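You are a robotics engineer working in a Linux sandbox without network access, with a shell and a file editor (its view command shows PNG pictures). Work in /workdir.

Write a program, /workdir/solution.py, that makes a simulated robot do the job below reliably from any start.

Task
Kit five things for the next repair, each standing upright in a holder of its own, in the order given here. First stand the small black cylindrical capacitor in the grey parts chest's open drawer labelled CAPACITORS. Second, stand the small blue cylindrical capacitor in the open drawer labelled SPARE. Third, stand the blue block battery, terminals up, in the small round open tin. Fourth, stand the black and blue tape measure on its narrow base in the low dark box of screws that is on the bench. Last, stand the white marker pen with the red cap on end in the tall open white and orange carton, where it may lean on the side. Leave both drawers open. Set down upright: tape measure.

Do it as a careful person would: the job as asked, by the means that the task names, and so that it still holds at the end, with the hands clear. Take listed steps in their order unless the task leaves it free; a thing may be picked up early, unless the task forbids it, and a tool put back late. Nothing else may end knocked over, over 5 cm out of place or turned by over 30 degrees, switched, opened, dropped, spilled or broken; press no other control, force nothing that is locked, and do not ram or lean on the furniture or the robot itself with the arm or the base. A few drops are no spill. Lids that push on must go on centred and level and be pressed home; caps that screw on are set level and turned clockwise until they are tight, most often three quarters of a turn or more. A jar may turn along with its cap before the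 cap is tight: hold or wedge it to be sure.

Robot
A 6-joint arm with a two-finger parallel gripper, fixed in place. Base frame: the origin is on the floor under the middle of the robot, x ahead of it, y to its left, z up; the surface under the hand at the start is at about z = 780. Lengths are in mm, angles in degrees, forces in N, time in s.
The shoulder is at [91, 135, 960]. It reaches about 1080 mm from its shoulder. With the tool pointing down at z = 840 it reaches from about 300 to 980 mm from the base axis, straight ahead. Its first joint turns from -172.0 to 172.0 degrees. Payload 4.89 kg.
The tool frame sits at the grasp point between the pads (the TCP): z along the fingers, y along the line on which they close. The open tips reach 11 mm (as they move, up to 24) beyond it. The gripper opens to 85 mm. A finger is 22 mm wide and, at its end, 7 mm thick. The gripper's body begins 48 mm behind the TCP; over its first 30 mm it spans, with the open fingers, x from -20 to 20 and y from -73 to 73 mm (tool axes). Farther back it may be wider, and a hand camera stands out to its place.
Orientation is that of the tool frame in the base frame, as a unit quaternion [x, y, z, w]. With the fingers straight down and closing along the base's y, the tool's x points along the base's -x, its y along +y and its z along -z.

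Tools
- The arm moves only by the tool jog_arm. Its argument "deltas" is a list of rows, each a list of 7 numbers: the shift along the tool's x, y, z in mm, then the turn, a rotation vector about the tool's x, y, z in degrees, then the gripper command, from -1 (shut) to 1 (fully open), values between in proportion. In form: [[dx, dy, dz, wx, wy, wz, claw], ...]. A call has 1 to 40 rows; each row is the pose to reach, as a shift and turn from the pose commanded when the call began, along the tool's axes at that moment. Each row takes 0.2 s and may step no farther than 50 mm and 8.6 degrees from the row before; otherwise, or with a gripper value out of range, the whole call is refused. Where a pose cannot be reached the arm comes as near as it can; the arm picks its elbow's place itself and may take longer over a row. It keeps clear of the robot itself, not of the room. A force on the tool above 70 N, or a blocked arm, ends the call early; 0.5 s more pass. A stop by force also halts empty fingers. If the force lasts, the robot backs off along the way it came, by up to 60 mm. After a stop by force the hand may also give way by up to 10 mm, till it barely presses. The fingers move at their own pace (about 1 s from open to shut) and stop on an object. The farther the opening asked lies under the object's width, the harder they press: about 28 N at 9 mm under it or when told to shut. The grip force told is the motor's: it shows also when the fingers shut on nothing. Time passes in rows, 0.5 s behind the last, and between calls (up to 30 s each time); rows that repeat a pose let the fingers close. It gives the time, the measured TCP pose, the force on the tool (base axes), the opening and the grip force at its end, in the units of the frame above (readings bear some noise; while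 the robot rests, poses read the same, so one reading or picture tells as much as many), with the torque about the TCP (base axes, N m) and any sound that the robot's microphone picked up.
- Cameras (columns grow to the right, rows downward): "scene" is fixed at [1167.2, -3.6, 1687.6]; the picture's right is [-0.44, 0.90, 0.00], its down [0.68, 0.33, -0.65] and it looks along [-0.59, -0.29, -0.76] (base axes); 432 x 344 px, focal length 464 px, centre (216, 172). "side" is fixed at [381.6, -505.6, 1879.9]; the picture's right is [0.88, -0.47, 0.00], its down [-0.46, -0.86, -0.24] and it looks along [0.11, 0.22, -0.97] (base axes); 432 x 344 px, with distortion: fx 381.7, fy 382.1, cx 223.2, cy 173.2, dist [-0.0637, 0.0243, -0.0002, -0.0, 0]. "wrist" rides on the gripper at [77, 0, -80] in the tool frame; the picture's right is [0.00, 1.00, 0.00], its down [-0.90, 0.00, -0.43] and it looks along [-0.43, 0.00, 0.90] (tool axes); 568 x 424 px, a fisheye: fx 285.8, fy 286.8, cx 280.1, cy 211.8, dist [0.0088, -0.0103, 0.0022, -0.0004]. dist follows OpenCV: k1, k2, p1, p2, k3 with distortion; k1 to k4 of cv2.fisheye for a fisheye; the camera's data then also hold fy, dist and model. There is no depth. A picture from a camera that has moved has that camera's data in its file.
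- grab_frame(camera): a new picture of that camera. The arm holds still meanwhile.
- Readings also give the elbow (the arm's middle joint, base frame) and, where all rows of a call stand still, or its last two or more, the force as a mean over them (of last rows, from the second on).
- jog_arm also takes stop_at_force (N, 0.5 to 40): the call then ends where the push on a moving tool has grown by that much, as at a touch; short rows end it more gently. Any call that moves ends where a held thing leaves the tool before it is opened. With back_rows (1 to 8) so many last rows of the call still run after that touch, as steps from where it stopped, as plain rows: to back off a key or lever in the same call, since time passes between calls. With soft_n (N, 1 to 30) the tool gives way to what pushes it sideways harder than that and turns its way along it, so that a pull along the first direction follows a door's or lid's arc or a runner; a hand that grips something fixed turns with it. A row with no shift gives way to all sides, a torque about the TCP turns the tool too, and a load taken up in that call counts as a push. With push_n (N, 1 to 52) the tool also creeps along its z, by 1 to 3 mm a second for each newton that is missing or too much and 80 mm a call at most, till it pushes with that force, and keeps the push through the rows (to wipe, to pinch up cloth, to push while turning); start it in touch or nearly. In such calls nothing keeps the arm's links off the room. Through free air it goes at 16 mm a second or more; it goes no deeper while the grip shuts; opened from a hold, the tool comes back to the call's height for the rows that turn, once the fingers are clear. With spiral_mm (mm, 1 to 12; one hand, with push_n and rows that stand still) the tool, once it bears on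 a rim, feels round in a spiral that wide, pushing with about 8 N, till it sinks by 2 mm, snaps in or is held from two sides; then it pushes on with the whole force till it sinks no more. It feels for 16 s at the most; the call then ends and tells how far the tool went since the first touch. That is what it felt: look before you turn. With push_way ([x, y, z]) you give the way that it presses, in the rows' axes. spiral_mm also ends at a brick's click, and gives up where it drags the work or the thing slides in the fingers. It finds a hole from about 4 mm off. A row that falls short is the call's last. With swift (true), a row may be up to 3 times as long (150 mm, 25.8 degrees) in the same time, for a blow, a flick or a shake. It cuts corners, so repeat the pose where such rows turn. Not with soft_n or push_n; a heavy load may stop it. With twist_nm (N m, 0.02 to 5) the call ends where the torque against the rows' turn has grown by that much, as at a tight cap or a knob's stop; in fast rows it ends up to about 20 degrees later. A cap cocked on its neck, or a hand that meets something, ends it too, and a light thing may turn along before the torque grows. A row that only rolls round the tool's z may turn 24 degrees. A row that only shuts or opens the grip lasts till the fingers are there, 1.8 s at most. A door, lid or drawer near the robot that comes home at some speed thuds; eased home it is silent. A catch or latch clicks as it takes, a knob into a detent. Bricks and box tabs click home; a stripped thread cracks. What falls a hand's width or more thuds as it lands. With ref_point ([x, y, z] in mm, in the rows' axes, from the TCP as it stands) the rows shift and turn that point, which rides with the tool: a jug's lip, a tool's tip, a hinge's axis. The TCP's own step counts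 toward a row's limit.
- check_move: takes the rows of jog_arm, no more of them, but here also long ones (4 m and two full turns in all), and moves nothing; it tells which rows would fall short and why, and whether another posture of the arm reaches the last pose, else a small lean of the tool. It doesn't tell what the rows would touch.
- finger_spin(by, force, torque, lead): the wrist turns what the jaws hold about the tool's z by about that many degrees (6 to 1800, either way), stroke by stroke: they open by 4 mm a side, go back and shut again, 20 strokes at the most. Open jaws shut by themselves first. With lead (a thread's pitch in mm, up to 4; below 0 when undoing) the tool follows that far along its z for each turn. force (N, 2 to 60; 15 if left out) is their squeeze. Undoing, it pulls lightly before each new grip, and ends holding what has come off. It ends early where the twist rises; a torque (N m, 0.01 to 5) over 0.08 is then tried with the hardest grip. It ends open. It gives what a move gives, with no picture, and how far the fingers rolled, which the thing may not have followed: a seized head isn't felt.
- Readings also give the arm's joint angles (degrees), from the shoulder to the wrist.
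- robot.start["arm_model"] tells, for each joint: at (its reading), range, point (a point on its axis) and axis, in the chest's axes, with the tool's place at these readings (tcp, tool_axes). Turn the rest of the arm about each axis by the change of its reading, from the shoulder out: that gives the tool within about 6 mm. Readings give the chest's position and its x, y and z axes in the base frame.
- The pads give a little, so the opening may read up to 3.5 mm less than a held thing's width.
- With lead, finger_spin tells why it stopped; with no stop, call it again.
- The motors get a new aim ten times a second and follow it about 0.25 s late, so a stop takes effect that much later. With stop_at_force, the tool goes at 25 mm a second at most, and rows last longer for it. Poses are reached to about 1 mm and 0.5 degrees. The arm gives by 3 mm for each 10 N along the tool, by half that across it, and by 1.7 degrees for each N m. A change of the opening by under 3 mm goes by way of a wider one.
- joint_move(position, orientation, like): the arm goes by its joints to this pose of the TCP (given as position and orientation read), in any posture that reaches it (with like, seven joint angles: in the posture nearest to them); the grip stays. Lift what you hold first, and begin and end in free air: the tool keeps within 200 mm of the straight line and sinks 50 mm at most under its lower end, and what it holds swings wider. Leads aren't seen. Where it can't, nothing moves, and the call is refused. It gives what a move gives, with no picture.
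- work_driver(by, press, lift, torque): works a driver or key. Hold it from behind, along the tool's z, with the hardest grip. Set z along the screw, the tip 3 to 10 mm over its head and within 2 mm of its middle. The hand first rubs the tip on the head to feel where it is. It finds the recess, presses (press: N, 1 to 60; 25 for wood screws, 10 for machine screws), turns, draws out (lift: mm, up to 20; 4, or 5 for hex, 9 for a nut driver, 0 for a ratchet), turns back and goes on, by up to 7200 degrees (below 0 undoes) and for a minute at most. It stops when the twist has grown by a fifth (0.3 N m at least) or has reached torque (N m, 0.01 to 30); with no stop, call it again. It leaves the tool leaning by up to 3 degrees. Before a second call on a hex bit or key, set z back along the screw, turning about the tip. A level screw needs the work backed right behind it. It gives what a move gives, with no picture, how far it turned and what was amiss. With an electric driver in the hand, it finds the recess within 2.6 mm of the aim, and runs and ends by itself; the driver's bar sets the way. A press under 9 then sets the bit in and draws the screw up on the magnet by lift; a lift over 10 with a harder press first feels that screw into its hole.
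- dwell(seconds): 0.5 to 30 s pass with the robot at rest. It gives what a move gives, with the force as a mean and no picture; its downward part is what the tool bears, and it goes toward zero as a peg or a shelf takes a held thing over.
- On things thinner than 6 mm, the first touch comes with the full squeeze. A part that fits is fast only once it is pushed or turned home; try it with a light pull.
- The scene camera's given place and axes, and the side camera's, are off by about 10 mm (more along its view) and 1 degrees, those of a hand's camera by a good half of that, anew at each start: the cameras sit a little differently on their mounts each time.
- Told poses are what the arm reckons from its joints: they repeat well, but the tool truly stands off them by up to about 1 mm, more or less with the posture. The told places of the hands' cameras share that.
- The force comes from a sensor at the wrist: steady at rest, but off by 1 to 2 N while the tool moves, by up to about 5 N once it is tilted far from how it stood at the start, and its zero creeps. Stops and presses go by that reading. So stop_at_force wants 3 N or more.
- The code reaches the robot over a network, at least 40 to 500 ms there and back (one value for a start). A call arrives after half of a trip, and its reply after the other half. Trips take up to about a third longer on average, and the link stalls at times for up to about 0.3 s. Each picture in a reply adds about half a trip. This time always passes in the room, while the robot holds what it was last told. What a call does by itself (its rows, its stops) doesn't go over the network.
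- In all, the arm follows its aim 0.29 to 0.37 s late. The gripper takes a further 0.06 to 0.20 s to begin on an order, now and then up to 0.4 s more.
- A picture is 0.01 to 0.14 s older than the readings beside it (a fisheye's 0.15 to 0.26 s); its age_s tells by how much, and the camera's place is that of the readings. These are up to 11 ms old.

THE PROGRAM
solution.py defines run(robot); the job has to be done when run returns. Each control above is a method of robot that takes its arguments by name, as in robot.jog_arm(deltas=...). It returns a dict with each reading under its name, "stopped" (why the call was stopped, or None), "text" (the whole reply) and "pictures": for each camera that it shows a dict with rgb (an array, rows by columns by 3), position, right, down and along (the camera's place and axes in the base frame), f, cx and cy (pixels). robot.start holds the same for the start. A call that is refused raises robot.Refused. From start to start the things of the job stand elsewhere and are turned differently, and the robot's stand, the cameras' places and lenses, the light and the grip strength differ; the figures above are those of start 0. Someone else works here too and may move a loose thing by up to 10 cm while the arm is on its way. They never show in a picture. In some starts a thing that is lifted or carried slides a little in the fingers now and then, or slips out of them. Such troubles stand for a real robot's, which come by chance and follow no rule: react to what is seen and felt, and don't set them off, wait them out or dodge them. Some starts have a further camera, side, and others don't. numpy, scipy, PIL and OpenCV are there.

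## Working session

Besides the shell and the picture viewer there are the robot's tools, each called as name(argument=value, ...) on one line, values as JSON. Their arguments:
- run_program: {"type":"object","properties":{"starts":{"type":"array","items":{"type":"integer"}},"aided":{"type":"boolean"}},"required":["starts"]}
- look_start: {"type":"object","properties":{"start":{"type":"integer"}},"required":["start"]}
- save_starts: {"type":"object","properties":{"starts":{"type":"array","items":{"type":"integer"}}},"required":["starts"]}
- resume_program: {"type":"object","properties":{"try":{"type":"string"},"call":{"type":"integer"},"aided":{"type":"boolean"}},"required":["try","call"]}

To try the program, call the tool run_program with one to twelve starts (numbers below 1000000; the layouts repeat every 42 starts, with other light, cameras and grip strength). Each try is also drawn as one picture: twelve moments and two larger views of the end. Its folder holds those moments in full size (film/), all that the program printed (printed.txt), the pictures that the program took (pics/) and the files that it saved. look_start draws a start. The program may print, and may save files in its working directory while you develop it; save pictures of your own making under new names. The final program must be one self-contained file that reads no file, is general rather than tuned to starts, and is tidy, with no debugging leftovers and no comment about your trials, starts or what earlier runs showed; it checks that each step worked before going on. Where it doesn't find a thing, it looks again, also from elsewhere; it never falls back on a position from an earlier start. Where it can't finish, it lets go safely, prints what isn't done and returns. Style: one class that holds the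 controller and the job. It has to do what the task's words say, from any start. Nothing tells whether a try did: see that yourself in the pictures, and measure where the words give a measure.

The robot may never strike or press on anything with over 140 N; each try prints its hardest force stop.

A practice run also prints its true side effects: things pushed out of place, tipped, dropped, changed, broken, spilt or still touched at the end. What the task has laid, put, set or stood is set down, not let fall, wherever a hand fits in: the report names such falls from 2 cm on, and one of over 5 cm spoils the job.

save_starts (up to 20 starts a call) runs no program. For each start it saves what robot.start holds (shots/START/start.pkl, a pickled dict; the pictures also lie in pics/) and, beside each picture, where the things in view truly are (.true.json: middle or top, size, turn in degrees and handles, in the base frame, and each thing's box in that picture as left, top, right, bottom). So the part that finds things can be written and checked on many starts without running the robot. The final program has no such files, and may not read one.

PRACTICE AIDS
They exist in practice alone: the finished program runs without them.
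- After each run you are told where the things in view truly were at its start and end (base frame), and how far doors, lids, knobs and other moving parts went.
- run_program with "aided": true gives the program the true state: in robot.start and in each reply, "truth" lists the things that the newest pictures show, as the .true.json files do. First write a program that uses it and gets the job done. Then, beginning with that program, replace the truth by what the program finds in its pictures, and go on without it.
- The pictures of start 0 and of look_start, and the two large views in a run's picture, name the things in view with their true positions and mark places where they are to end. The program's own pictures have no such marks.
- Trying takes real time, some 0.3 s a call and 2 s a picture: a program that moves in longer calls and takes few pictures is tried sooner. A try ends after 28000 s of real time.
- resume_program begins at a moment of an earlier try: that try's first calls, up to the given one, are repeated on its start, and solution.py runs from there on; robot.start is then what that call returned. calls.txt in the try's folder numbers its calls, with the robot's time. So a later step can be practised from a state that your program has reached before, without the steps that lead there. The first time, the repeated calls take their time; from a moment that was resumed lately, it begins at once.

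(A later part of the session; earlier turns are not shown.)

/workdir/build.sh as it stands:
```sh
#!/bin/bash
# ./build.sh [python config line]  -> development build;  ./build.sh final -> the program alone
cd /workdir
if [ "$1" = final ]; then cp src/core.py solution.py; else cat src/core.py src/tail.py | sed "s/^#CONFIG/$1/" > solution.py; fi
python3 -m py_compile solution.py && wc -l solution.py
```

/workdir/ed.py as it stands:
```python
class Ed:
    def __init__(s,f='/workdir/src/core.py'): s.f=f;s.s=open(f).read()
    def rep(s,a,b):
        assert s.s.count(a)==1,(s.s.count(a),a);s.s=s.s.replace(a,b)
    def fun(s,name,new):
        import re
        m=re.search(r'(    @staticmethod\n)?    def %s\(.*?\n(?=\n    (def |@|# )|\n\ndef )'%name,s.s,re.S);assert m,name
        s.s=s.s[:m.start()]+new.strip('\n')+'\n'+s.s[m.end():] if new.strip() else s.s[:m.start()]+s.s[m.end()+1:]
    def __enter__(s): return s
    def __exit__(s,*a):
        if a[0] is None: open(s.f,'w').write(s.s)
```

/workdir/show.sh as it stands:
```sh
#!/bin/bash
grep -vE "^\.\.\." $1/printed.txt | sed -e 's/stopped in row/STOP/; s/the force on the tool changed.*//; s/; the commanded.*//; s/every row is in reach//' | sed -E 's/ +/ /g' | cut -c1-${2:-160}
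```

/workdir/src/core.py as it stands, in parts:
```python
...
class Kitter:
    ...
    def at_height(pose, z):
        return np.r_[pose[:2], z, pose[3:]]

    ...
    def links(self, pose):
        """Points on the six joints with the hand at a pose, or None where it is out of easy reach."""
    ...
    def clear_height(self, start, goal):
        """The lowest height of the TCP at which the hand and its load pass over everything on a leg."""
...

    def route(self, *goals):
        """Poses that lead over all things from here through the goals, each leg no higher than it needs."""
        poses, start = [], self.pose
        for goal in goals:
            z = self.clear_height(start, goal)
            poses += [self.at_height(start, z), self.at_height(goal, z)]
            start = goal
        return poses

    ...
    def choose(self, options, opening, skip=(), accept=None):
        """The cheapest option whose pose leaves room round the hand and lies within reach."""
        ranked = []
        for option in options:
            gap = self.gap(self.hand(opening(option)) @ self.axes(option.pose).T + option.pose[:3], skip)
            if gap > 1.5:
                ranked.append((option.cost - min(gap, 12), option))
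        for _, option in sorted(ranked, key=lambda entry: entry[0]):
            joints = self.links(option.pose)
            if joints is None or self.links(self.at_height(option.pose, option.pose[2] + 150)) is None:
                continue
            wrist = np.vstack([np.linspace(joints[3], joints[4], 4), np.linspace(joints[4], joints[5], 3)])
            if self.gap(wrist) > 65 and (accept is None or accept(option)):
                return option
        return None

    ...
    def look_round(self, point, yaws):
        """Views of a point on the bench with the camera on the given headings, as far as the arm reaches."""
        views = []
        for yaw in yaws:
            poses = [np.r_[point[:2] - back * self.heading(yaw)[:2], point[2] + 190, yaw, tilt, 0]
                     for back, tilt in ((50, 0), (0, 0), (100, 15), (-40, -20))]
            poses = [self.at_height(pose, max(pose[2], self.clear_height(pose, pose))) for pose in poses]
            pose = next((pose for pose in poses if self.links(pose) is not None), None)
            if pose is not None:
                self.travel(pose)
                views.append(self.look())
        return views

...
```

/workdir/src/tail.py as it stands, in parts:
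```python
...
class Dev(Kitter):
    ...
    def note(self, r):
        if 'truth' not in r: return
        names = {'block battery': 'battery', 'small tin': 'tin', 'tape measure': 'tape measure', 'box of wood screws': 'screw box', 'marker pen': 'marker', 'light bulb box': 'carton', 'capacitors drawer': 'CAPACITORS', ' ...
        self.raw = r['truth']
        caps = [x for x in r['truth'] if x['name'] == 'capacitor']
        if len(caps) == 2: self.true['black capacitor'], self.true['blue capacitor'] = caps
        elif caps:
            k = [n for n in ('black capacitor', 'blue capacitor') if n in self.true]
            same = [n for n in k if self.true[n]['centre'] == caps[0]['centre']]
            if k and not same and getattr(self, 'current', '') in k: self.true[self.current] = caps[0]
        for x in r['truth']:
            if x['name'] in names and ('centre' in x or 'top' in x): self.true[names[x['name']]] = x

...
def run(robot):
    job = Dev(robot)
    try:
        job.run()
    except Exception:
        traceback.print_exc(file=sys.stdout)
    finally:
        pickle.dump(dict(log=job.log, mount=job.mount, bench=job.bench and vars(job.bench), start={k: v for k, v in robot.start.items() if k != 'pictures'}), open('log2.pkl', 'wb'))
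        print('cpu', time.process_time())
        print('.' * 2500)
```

```bash
cd /workdir && ./show.sh runs/007_start0 200 | sed -n '/BENCH/,$p'
```

```text
BENCH [ 675.3 -122.9 780. -44. ] 965.4901095359895 MOUNT [ 0.6 -1.5 7.9 0.1 -0.6 0.1]
THING SPARE [ 628.7 -672.4 780. -45.3] 0.00 ERR [-11.3 10.6] 44.7 tilt None
THING CAPACITORS [ 764.2 -537.5 780. -45.3] 0.00 ERR [-10.8 10.5] 44.7 tilt None
THING chest [ 789. -697.5 780. -45.3] 0.00 
THING ('back of the bench', -1) [ 284.6 -1154.5 780. -45.3] 0.00 
THING ('back of the bench', 1) [1251.2 -197.8 780. -45.3] 0.00 
THING tin [ 356. -383.1 780. -44. ] 1.00 ERR [ 0. -0.1] 0.0 tilt 0
THING battery [ 451.8 -317.2 780. 33. ] 0.98 ERR [-0.2 -0.2] 2.0 tilt 0
THING marker [675.2 25. 780. 107.7] 0.97 ERR [-0.8 -1. ] -0.3 tilt 0
THING black capacitor [ 433.3 -209.9 780. -44. ] 0.96 ERR [0.3 0.1] 0.0 tilt 0
THING tape measure [ 583.7 -124.3 780. 62.4] 0.94 ERR [-0.3 -0.3] 0.4 tilt 1
THING carton [ 667.2 -180.4 780. -20.7] 0.90 ERR [ 2.2 -1.4] 0.3 tilt 0
THING blue capacitor [ 461. -192.4 780. -44. ] 0.88 ERR [-0. -0.4] 0.0 tilt 0
THING screw box [ 592.5 -310.9 780. -38. ] 0.87 ERR [-0.5 -0.9] -0.0 tilt 0
PICK black capacitor up [ 431.2 -210.5 810.4 16. 5. 0. ] 36.0 gap 14.4
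 t39.9 travel move [ 431. -211. 983.2 16.1 4.9 -0.1] off [-0.3 -0.6 0.1] F [0.0, -0.1, 0.6] w 36.5 
 PIC 11 pick/pick
 SEE black capacitor 1 up [ 434. -210. -44.] 0.65 | up [ 450. -201. -44.] 0.62 | up [ 387. -151. -44.] 0.41
 CONFIRM black capacitor True 0.64 by [ 0.6 -0.4 0. ] ERR [ 0.9 -0.3] 0.0 tilt 0
 t41.4 pick move [ 431.8 -211.1 983.2 16.1 4.9 -0.1] off [-0.1 -0.2 -0. ] F [0.2, 0.5, 0.5] w 36.5 
 t47.1 pick creep [ 431.9 -211.4 860.3 16.1 4.8 -0.1] off [ 0.1 -0.3 -0.1] F [-0.3, 0.3, 0.1] w 36.5 
 t48.5 pick move [ 431.9 -211.5 860.3 16.1 4.8 -0.1] off [ 0.1 -0.2 0.1] F [-0.3, 0.1, 0.4] w 36.5 
 PIC 12 pick/pick
 SEE black capacitor 1 up [ 434. -210. -44.] 0.90 | up [ 311. -187. -44.] 0.54 | up [ 316. -195. -44.] 0.39
 CONFIRM black capacitor True 0.90 by [0. 0.4 0. ] ERR [0.9 0.1] 0.0 tilt 0
 t50.0 pick move [ 431.9 -210.3 860.4 16.1 5.1 0.2] off [0.1 0.1 0. ] F [-0.4, 0.4, 0.8] w 36.5 
 t53.0 pick creep [ 432.1 -210.5 810.6 16.1 5.2 0.2] off [ 0.2 -0.2 0.2] F [0.1, 0.2, 1.1] w 36.5 
 t54.9 pick set_grip [ 432.1 -210. 810.6 16.1 5.2 0.3] off [-0.1 0.6 0. ] F [0.1, -0.1, 1.0] w 15.5 
 t56.8 pick move [ 432.1 -209.9 835.4 16.1 5.3 0.3] off [ 0. 0.1 -0.1] F [0.6, 0.4, -0.5] w 15.5 
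Stopped: the hand has no room at the holder. Not done: black capacitor in CAPACITORS; blue capacitor in SPARE; battery in tin; tape measure in screw box; marker in carton.
 t62.3 carry move [ 374. -282.9 840.7 29.8 4.9 -0.1] off [-0.2 0. 0.1] F [0.1, -0.3, 0.1] w 15.5 
LOWER black capacitor [ 374.2 -283. 810.6 30. 5. 0. ]
 t63.6 lower move [ 373.9 -282.9 840.8 29.8 5.2 -0. ] off [-0.2 0. 0. ] F [0.5, -0.2, 0.1] w 15.5 
 t65.2 lower creep [ 373.9 -283. 824.7 29.8 5.3 -0. ] off [-0. -0.1 0.2] F [0.8, 0.3, 0.1] w 15.5 
 t68.6 lower creep [ 373.7 -283.1 811.1 29.7 5.3 -0. ] off [-0.2 -0.1 8.5] F [0.1, 0.0, 0.8] w 15.5 STOP 14: 
 t70.4 lower set_grip [ 373.7 -283.1 811.1 29.7 5.3 -0. ] off [0. 0. 0.] F [-0.1, 0.3, 0.5] w 30.5 
 t72.3 lower creep [ 373.7 -283.1 840.9 29.7 5.3 -0. ] off [ 0. 0.1 -0.2] F [0.2, 0.5, 0.0] w 30.5 
 t74.4 lower move [ 373.9 -282.8 886. 29.7 5.3 -0. ] off [ 0.2 0.2 -0.1] F [0.4, 0.0, 0.9] w 30.5 
 t76.6 travel move [ 374.1 -282.7 949.6 29.7 5.3 -0. ] off [ 0.1 0.1 -0.1] F [-0.1, 0.1, 0.3] w 30.5 
cpu 8.026396244
```

```bash
cd /workdir && python3 - <<'E'
from ed import Ed
with Ed() as e:
    e.rep("            if joints is None or self.links(self.at_height(option.pose, option.pose[2] + 150)) is None:\n","            if joints is None or self.links(self.above(option.pose)) is None:\n")
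    e.rep('''    def route(self, *goals):''','''    def above(self, pose):
        return self.at_height(pose, max(pose[2], self.clear_height(pose, pose)))

    def route(self, *goals):''')
    e.rep("""            poses = [self.at_height(pose, max(pose[2], self.clear_height(pose, pose))) for pose in poses]
            pose = next((pose for pose in poses if self.links(pose) is not None), None)""","""            pose = next((pose for pose in map(self.above, poses) if self.links(pose) is not None), None)""")
with Ed('src/tail.py') as e:
    e.rep("            if x['name'] in names and ('centre' in x or 'top' in x):","            if x['name'] in names and ('top' if 'drawer' in x['name'] else 'centre') in x:")
    e.rep("print('.' * 2500)","print('\\n'.join(['.' * 99] * 0) + ' ' * 2600 + '.')")
E
./build.sh
```

```text
1090 solution.py
```

run_program(starts=[0,1], aided=true)

```text
start 0: the program ran to its end; ended at 294 s after 131 calls; force stops 0; side effects: bulb box was pushed out of place; picture: runs/008_start0/film.png
truly, at the start (base frame, mm): capacitor middle [433.0, -210.0, 798.0], turned -118.0 degrees; capacitors drawer top [764.0, -537.0, 900.0], turned -135.0 degrees; capacitor middle [461.0, -192.0, 798.0], turned 45.0 degrees; spare drawer top [629.0, -672.0, 900.0], turned -135.0 degrees; block battery middle [452.0, -317.0, 804.0], turned -149.0 degrees; small tin middle [356.0, -383.0, 799.0], turned -104.0 degrees; tape measure middle [584.0, -124.0, 813.0], turned -118.0 degrees; box of wood screws middle [593.0, -310.0, 806.0], turned -38.0 degrees; marker pen middle [676.0, 26.0, 789.0], turned 108.0 degrees; light bulb box middle [665.0, -179.0, 839.0], turned 69.0 degrees; wooden stand middle [1882.0, 661.0, 415.0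], turned -76.0 degrees
truly, at the end (base frame, mm): capacitor middle [758.0, -530.0, 919.0], turned -179.0 degrees; capacitors drawer top [764.0, -537.0, 900.0], turned -135.0 degrees; capacitor middle [623.0, -666.0, 919.0], turned 31.0 degrees; spare drawer top [629.0, -672.0, 900.0], turned -135.0 degrees; block battery middle [358.0, -384.0, 806.0], turned -154.0 degrees; small tin middle [357.0, -384.0, 799.0], turned -104.0 degrees; tape measure middle [591.0, -312.0, 816.0], turned -38.0 degrees; box of wood screws middle [593.0, -310.0, 806.0], turned -38.0 degrees; marker pen middle [738.0, -133.0, 850.0], turned -142.0 degrees; light bulb box middle [741.0, -128.0, 839.0], turned 43.0 degrees; air gun hose middle [898.0, -200.0, 811.0]; iron cord middle [843.0, -292.0, 788.0]; tin lid middle [919.0, 71.0, 785.0], turned -135.0 degrees; iron heat knob middle [1021.0, -254.0, 848.0], turned to 0.0 degrees (shut 0.0, open 270.0); air flow knob middle [1042.0, -208.0, 848.0], turned to 135.0 degrees (shut 0.0, open 270.0); alcohol spray bottle trigger middle [954.0, -388.0, 960.0], turned to -0.0 degrees (shut 0.0, open 20.0)
truly, parts that move: air heat knob turns from 0 (shut) to 270 (open) degrees: 0 at the start, 0 to 0 on the way, 0 at the end; air flow knob turns from 0 (shut) to 270 (open) degrees: 135 at the start, 135 to 135 on the way, 135 at the end; iron heat knob turns from 0 (shut) to 270 (open) degrees: 0 at the start, 0 to 0 on the way, 0 at the end; alcohol spray bottle trigger turns from 0 (shut) to 20 (open) degrees: -0 at the start, -0 to -0 on the way, -0 at the end; capacitors drawer slides from 0 (shut) to 105 (open) mm: 105 at the start, 104.9 to 105 on the way, 104.9 at the end; spare drawer slides from 0 (shut) to 105 (open) mm: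 105 at the start, 105 to 105 on the way, 105 at the end; cells drawer slides from 0 (shut) to 105 (open) mm: 0 at the start, 0 to 0 on the way, 0 at the end; resistors drawer slides from 0 (shut) to 105 (open) mm: 0 at the start, 0 to 0 on the way, 0 at the end
                                                                                                                                                                                                                                                                                                                                                                                                                                                                                                                                                                                                                                                                                                                                                                                                                                                                                                                                                                                                                                                                                                                                                                                                                                                                                                                                                                                                                                                                                                                                                                                                                                                                                                                                                                                                                                                                                                                                                                                                                                                                                                                                                                                                                         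                                                                                                                                                                                                                                                                                                                                                                         .

start 1: the program ran to its end; ended at 919 s after 426 calls; force stops 0; side effects: none; picture: runs/008_start1/film.png
truly, at the start (base frame, mm): capacitor middle [420.0, -96.0, 798.0], turned -75.0 degrees; capacitors drawer top [658.0, -572.0, 900.0], turned -135.0 degrees; capacitor middle [388.0, -229.0, 798.0], turned -136.0 degrees; spare drawer top [523.0, -707.0, 900.0], turned -135.0 degrees; block battery middle [292.0, -235.0, 804.0], turned 161.0 degrees; small tin middle [380.0, -349.0, 799.0], turned 57.0 degrees; tape measure middle [720.0, 2.0, 813.0], turned 176.0 degrees; box of wood screws middle [532.0, -214.0, 806.0], turned -45.0 degrees; marker pen middle [731.0, 161.0, 789.0], turned 1.0 degrees; light bulb box middle [685.0, -142.0, 839.0], turned 44.0 degrees; wooden stand middle [1775.0, 626.0, 415.0], turned -76.0 degrees; capacitors drawer middle [669.0, -583.0, 913.0], slid to 105.0 (shut 0.0, open 105.0); spare drawer middle [534.0, -718.0, 913.0], slid to 105.0 (shut 0.0, open 105.0); mobile phone middle [541.0, -505.0, 784.0], turned 150.0 degrees; paint brush middle [435.0, -597.0, 787.0], turned -47.0 degrees; charging plug middle [581.0, -436.0, 784.0], turned 150.0 degrees
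truly, at the end (base frame, mm): capacitor middle [652.0, -568.0, 919.0], turned 105.0 degrees; capacitors drawer top [658.0, -572.0, 900.0], turned -135.0 degrees; spare drawer top [523.0, -707.0, 900.0], turned -135.0 degrees; block battery middle [379.0, -349.0, 806.0], turned 164.0 degrees; small tin middle [379.0, -348.0, 799.0], turned 57.0 degrees; tape measure middle [531.0, -216.0, 816.0], turned 135.0 degrees; box of wood screws middle [532.0, -214.0, 806.0], turned -45.0 degrees; marker pen middle [688.0, -144.0, 850.0], turned -140.0 degrees; light bulb box middle [685.0, -142.0, 839.0], turned 44.0 degrees; air gun hose middle [792.0, -235.0, 811.0]; tin lid middle [813.0, 36.0, 785.0], turned -135.0 degrees; iron cord middle [736.0, -327.0, 788.0]; air flow knob middle [936.0, -243.0, 848.0], turned to 135.0 degrees (shut 0.0, open 270.0); air heat knob middle [957.0, -198.0, 848.0], turned to 0.0 degrees (shut 0.0, open 270.0); iron heat knob middle [915.0, -289.0, 848.0], turned to 0.0 degrees (shut 0.0, open 270.0); alcohol spray bottle trigger middle [848.0, -424.0, 960.0], turned to -0.0 degrees (shut 0.0, open 20.0)
truly, parts that move: capacitors drawer slides from 0 (shut) to 105 (open) mm: 105 at the start, 104.9 to 105 on the way, 104.9 at the end; spare drawer slides from 0 (shut) to 105 (open) mm: 105 at the start, 105 to 105 on the way, 105 at the end; air flow knob turns from 0 (shut) to 270 (open) degrees: 135 at the start, 135 to 135 on the way, 135 at the end; air heat knob turns from 0 (shut) to 270 (open) degrees: 0 at the start, 0 to 0 on the way, 0 at the end; iron heat knob turns from 0 (shut) to 270 (open) degrees: 0 at the start, 0 to 0 on the way, 0 at the end; right bench drawer slides from 0 (shut) to 300 (open) mm: 0 at the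 start, 0 to 0 on the way, 0 at the end; alcohol spray bottle trigger turns from 0 (shut) to 20 (open) degrees: -0 at the start, -0 to -0 on the way, -0 at the end; cells drawer slides from 0 (shut) to 105 (open) mm: 0 at the start, 0 to 0 on the way, 0 at the end
                                                                                                                                                                                                                                                                                                                                                                                                                                                                                                                                                                                                                                                                                                                                                                                                                                                                                                                                                                                                                                                                                                                                                                                                                                                                                                                                                                                                                                                                                                                                                                                                                                                                                                                                                                                                                                                                                                                                                                                                                                                                                                                                                                                                                       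                                                                                                                                                                                                                                                                                                                                                                           .
```

```bash
cd /workdir && cat > brief.sh <<'E'
#!/bin/bash
# key lines of a try
grep -E "^(PICK|LOWER|SOUGHT|Done|Stopped|Trying|While|PRACTICE|Traceback|[A-Za-z]*Error|ENDS)|CONFIRM|SHOWS|stopped in|hear" $1/printed.txt | sed -e 's/stopped in row/STOP/; s/the force on the.*//; s/; the commanded.*//' | sed -E 's/ +/ /g' | cut -c1-${2:-130}
E
chmod +x brief.sh; ./show.sh runs/008_start0 170 | sed -n '/PICK marker/,$p'; echo; ./brief.sh runs/008_start1 | head -70
```

```text
PICK marker side [655. 88. 807. 107.7 -45. 0. ] 38.0 gap 196.6
 t223.9 travel move [654.2 88.2 950.5 107.8 -45.1 -0.1] off [-0.8 0.2 0.1] F [0.9, -1.9, 1.4] w 38.5 
 PIC 25 pick/pick
 SEE marker 1 side [675. 25. 108.] 0.84 | side [610. 46. 216.] 0.02 | side [630. 113. -50.] 0.02
 CONFIRM marker True 0.84 by [0.2 0. 0.3] ERR [-0.6 -1.2] 0.0 tilt 0
 t225.9 pick move [654.8 87.9 950.6 108.2 -45. -0. ] off [-0.1 0. 0.1] F [0.4, -1.4, 1.6] w 38.5 
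 t230.4 pick creep [654.7 87.7 857. 108.3 -45.1 -0. ] off [-0. -0.1 -0. ] F [0.7, -1.1, 1.4] w 38.5 
 t231.7 pick move [654.7 87.7 857. 108.3 -45. -0. ] off [-0. -0.1 -0. ] F [0.8, -1.3, 1.7] w 38.5 
 PIC 26 pick/pick
 SEE marker 1 side [675. 25. 108.] 0.80 | side [631. 114. -50.] 0.05 | side [645. 109. 292.] 0.03
 CONFIRM marker True 0.79 by [ 0.1 -0.4 0. ] ERR [-0.5 -1.5] 0.0 tilt 0
 t233.7 pick move [654.9 87.5 857. 107.9 -45. 0. ] off [-0.1 0.1 -0. ] F [0.3, -2.2, 1.6] w 38.5 
 t236.4 pick creep [654.8 87.6 807.2 107.8 -45. 0. ] off [-0.1 0.1 0.1] F [0.6, -1.7, 1.6] w 38.5 
 t238.4 pick set_grip [654.7 87.7 807.2 107.7 -45. 0. ] off [-0. 0. 0.1] F [0.4, -1.8, 1.5] w 20.5 
 t240.4 pick move [654.7 87.6 832.2 107.7 -45. -0. ] off [-0. -0. -0.1] F [0.8, -1.1, 0.7] w 20.5 
 t252.3 carry move [ 660.8 -196.6 1053.9 68.3 45.1 -0.1] off [ 0.3 -0.3 -0.1] F [-1.5, 0.5, -1.8] w 20.5 
 PIC 27 stow/put_in
 SEE carton 1 up [ 719. -120. -26.] 0.96 | up [ 724. -123. -18.] 0.58 | up [ 713. -133. -28.] 0.48
 CONFIRM carton False 0.00 by [0. 0. 0.] ERR [-49.5 -58.3] 3.4 tilt 0
 t255.7 travel move [ 645.6 -223.8 1056.9 63.5 -0.1 -0.1] off [0.3 0.3 0.2] F [-0.4, 0.4, 0.2] w 20.5 
 PIC 28 seek/look_round
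 t260.0 travel move [ 625.1 -153.3 983.7 -31.3 -0. 0.1] off [ 0.2 -0.1 0.2] F [-0.1, -0.2, 0.6] w 20.0 
 PIC 29 seek/look_round
 t264.2 travel move [ 697.2 -139.1 979.3 -126.3 -0. 0.1] off [-0.1 -0. -0.2] F [0.0, 0.2, 0.2] w 20.0 
 PIC 30 seek/look_round
 SEE carton 3 up [ 750. -134. -48.] 0.72 | up [ 647. -389. -34.] 0.58 | up [ 723. -120. -25.] 0.48
SOUGHT carton up [ 750.4 -133.6 780. -47.7] 0.72 ERR [ 6.4 -3.6] -1.7 tilt 4 {'name': 'light bulb box', 'centre': [744.0, -130.0, 841.0], 'size': [62.0, 62.0, 118.0], 'ya
Trying again: the carton is not where it was.
 t266.5 stow creep [ 697.1 -139.1 1009.4 -126.3 -0. 0.1] off [-0.1 -0.1 0.2] F [-0.3, 0.4, 0.4] w 20.0 
 t274.9 carry move [ 764.1 -121.8 1054. -138. 45. -0.3] off [-0.1 -0.2 -0. ] F [0.2, 0.5, 0.7] w 20.0 
 PIC 31 stow/put_in
 SEE carton 1 up [ 743. -129. 43.] 0.92 | up [ 699. -226. -35.] 0.71 | up [ 710. -210. -38.] 0.67
 CONFIRM carton True 0.91 by [-6. 5.5 1.3] ERR [ 3.4 -0.1] 0.6 tilt 0
LOWER marker [ 757.9 -115.7 916.5 -136.4 45. 0. ]
 t276.4 lower move [ 757.9 -115.5 1054.1 -136.4 45. -0. ] off [0.1 0.2 0.1] F [-0.1, -0.4, 0.4] w 20.0 
 t282.2 lower creep [ 757.7 -115.7 930.6 -136.4 45. -0. ] off [-0.3 -0.2 0.1] F [0.0, -0.2, 1.2] w 20.0 
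 t285.8 lower creep [ 757.6 -115.7 916.8 -136.4 45. -0. ] off [-0.1 0. 8.3] F [0.2, 0.1, 1.7] w 20.0 STOP 15: 
 t287.3 lower set_grip [ 757.6 -115.7 916.8 -136.4 45. -0. ] off [0. 0. 0.] F [0.2, 0.1, 1.3] w 24.8 
 t289.2 lower creep [ 757.7 -115.7 946.9 -136.4 45. -0. ] off [0.1 0. 0.1] F [0.3, -0.1, 1.0] w 24.8 
 t291.3 lower move [ 757.8 -115.7 991.5 -136.4 45. -0. ] off [ 0. 0. -0.2] F [0.5, 0.0, 0.4] w 24.8 
 t292.7 travel move [ 757.8 -115.6 991.4 -136.4 45. -0. ] off [ 0. 0. -0.1] F [0.7, -0.3, 0.5] w 24.8 
 PIC 32 stow/stands
 SHOWS red 0.336
TRUE {'name': 'marker pen', 'centre': [738.0, -133.0, 850.0], 'size': [135.0, 20.0, 18.0], 'yaw': -142.0, 'tilt': 90, 'foot_top_z': [783.0, 918.0]}
Done: marker in carton.
 t294.2 travel move [ 757.8 -115.6 991.4 -136.4 45. -0. ] off [ 0. 0. -0.1] F [0.7, -0.1, 0.3] w 24.8 
cpu 13.704357555
 .

PICK black capacitor up [418.7 -96.8 809.5 -45.5 0. 0. ] 36.0 gap 49.5
 CONFIRM black capacitor True 1.00 by [0.6 0. 0. ] ERR [-0.7 -0.8] 0.0 tilt 0
 CONFIRM black capacitor True 0.96 by [0. 0.6 0. ] ERR [-0.7 -0.2] 0.0 tilt 0
 t65.3 carry move [ 458. -313.6 851.1 -44.9 -0. -0.1] off [-192.9 253.5 -139.5] F [0.2, 0.7, 0.3] w 0.0 STOP 23: the held thing le
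Trying again: the black capacitor slipped out of the fingers.
SOUGHT black capacitor side [ 493. -325.3 780. -23.4] 0.99 ERR [ 4. -3.3] 89.6 tilt 90 {'name': 'capacitor', 'centre': [489.0, -32
PICK black capacitor side [ 493. -325.3 807.5 -23.4 0. 0. ] 36.0 gap 13.8
 CONFIRM black capacitor True 1.00 by [-0.6 0.2 0. ] ERR [ 3.4 -3.1] 89.6 tilt 90
 CONFIRM black capacitor False 0.00 by [0. 0. 0.] ERR [-30.6 70.9] -55.4 tilt 91
Trying again: the black capacitor is not where it was.
SOUGHT black capacitor side [ 526.1 -400.7 780. 119.2] 0.98 ERR [ 3.1 -4.7] 87.2 tilt 91 {'name': 'capacitor', 'centre': [523.0, -
PICK black capacitor side [ 526.1 -400.7 807.5 -60.8 0. 0. ] 36.0 gap 53.3
 CONFIRM black capacitor True 0.96 by [-1.1 0.9 2.9] ERR [ 2. -3.8] -89.9 tilt 91
 CONFIRM black capacitor True 0.93 by [0. 0.4 1.5] ERR [ 2. -3.5] -88.4 tilt 91
 t162.4 carry move [ 287.5 -439.4 838.8 -46.5 0.2 -0.2] off [ 21.3 -63.9 0.9] F [0.3, 0.6, -0.2] w 0.0 STOP 18: the held thing lef
Trying again: the black capacitor slipped out of the fingers.
SOUGHT black capacitor side [ 296. -440. 780. -56.5] 0.99 ERR [ 2. -6.] -89.5 tilt 90 {'name': 'capacitor', 'centre': [294.0, -434
PICK black capacitor side [ 305.2 -454. 805.7 -56.5 -52. 0. ] 36.0 gap 17.1
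 CONFIRM black capacitor True 1.00 by [-0.2 1.4 0. ] ERR [ 1.7 -4.6] -89.5 tilt 90
 CONFIRM black capacitor True 0.97 by [0. 0. 0.] ERR [ 1.7 -4.6] -89.5 tilt 90
LOWER black capacitor [ 249. -375.5 809.3 0. 38. 0. ]
 t227.5 lower creep [ 249.2 -375. 819.6 -0.2 37.9 -0.2] off [ 0. 0.2 18.3] F [-0.8, -1.2, 0.1] w 15.6 STOP 5: 
SOUGHT black capacitor side [ 296. -356.9 780. 37.7] 1.00 ERR [3. 3.1] 89.7 tilt 90 {'name': 'capacitor', 'centre': [293.0, -360.0
PICK black capacitor side [ 296. -356.9 807.5 37.7 0. 0. ] 36.0 gap 31.5
 CONFIRM black capacitor True 0.99 by [-0.6 -1. 1.5] ERR [2.4 2.1] -88.8 tilt 90
 CONFIRM black capacitor True 0.97 by [0. 0.4 0. ] ERR [2.4 2.4] -88.8 tilt 90
LOWER black capacitor [ 266.2 -375.8 807.5 60. 0. 0. ]
 t291.3 lower creep [ 266.3 -375.8 807.3 59.7 -0. 0.3] off [ 0. -0.1 7.8] F [0.8, 0.8, 0.5] w 15.1 STOP 15: 
SOUGHT black capacitor side [ 266.6 -375.5 780. 59.8] 1.00 ERR [1.6 3.5] 89.8 tilt 90 {'name': 'capacitor', 'centre': [265.0, -379
PICK black capacitor side [ 275.1 -361. 805.7 59.8 -52. 0. ] 36.0 gap 8.5
 CONFIRM black capacitor True 1.00 by [-0.6 -0.6 0. ] ERR [1. 2.8] 89.8 tilt 90
 CONFIRM black capacitor True 0.93 by [0.5 0.9 0. ] ERR [1.5 3.7] 89.8 tilt 90
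LOWER black capacitor [ 257.4 -391. 809.4 60. 38. 0. ]
 t356.9 lower creep [ 257.3 -391.2 818.9 60. 37.9 0. ] off [ 0. 0.1 17.5] F [1.0, -2.5, 1.1] w 15.1 STOP 6: 
SOUGHT black capacitor side [ 239. -359.9 780. 4.2] 1.00 ERR [-5. -0.9] -89.8 tilt 90 {'name': 'capacitor', 'centre': [244.0, -359
PICK black capacitor side [ 239. -359.9 807.5 4.2 0. 0. ] 36.0 gap 58.2
 CONFIRM black capacitor True 1.00 by [-1. -0.6 0. ] ERR [-6. -1.5] -89.8 tilt 90
 CONFIRM black capacitor True 1.00 by [0. 0.4 0. ] ERR [-6. -1.1] -89.8 tilt 90
LOWER black capacitor [ 266.3 -375.5 807.2 -30. 0. 0. ]
 t415.5 lower creep [ 266.5 -375.6 807.3 -30. -0. -0.1] off [0.2 0. 8.1] F [0.8, 1.0, 1.2] w 15.6 STOP 15: 
SOUGHT black capacitor side [ 268.1 -376.9 780. -29.4] 1.00 ERR [-3.9 1.1] -89.4 tilt 90 {'name': 'capacitor', 'centre': [272.0, -
PICK black capacitor side [ 282.7 -385.1 805.7 -29.4 -52. 0. ] 36.0 gap 8.5
 CONFIRM black capacitor True 1.00 by [-1. 1. 0.] ERR [-4.9 2.1] -89.4 tilt 90
 CONFIRM black capacitor True 0.98 by [ 0. -0.4 0. ] ERR [-4.9 1.7] -89.4 tilt 90
LOWER black capacitor [ 248.5 -375.6 809.7 0. 38. 0. ]
 t484.4 lower creep [ 248.1 -375.1 809.7 -0.2 38.1 0. ] off [-0.3 0.4 8. ] F [-0.8, -0.9, 0.3] w 15.6 STOP 14: 
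SOUGHT black capacitor up [ 265.8 -376. 780. -45.5] 1.00 ERR [-0.2 -1. ] 0.0 tilt 0 {'name': 'capacitor', 'centre': [266.0, -375.0
PICK black capacitor up [ 265.8 -376. 809.5 -45.5 0. 0. ] 36.0 gap 39.4
 CONFIRM black capacitor True 0.99 by [-0.6 0.6 0. ] ERR [-0.8 -0.4] 0.0 tilt 0
 CONFIRM black capacitor True 0.96 by [-0.4 0. 0. ] ERR [-1.2 -0.4] 0.0 tilt 0
LOWER black capacitor [ 651.3 -567.5 930.3 -45.1 0. 0. ]
 t539.1 lower creep [ 651.6 -567.4 930.8 -45. -0.2 0.3] off [-0.1 -0. 8.5] F [0.3, 0.1, 0.5] w 16.0 STOP 15: 
Done: black capacitor in CAPACITORS.
PICK blue capacitor up [ 386.4 -229.5 809.5 -45.5 0. 0. ] 36.0 gap 29.0
 CONFIRM blue capacitor True 1.00 by [0. 0. 0.] ERR [-1.6 -0.5] 0.0 tilt 0
 CONFIRM blue capacitor True 0.98 by [0. 0.6 0. ] ERR [-1.6 0.1] 0.0 tilt 0
LOWER blue capacitor [ 516.9 -702.2 930.5 -45.1 0. 0. ]
 t584.3 lower creep [ 517.5 -702.3 931.1 -45. -0.2 -0.2] off [0.2 0.1 8.6] F [0.2, 0.5, 1.7] w 16.0 STOP 15: 
Done: blue capacitor in SPARE.
PICK battery up [ 291.1 -235.7 834.4 -19.7 0. 0. ] 37.5 gap 74.4
 CONFIRM battery True 0.97 by [-0.4 -0.4 0. ] ERR [-1.3 -1.1] -0.7 tilt 0
 CONFIRM battery True 0.99 by [0. 0.4 0. ] ERR [-1.3 -0.7] -0.7 tilt 0
 CONFIRM tin True 0.86 by [-0.9 0. 0. ] ERR [-1.7 -0.1] 0.0 tilt 0
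LOWER battery [ 377.9 -348.9 836.4 -15.5 0. 0. ]
 t625.8 lower creep [ 377.9 -348.7 835.4 -15.5 0.1 0.1] off [-0.3 0.2 7. ] F [0.0, -0.2, -0.1] w 17.7 STOP 16: 
 SHOWS blue 0.702
Done: battery in tin.
PICK tape measure up [717.9 1. 844.6 -3.5 0. 0. ] 52.0 gap 35.4
 CONFIRM tape measure True 0.58 by [2. 3. 0.] ERR [-0.1 2. ] 0.5 tilt 1
 CONFIRM tape measure False 0.58 by [0. 0. 0.] ERR [-0.1 2. ] 0.5 tilt 1
```

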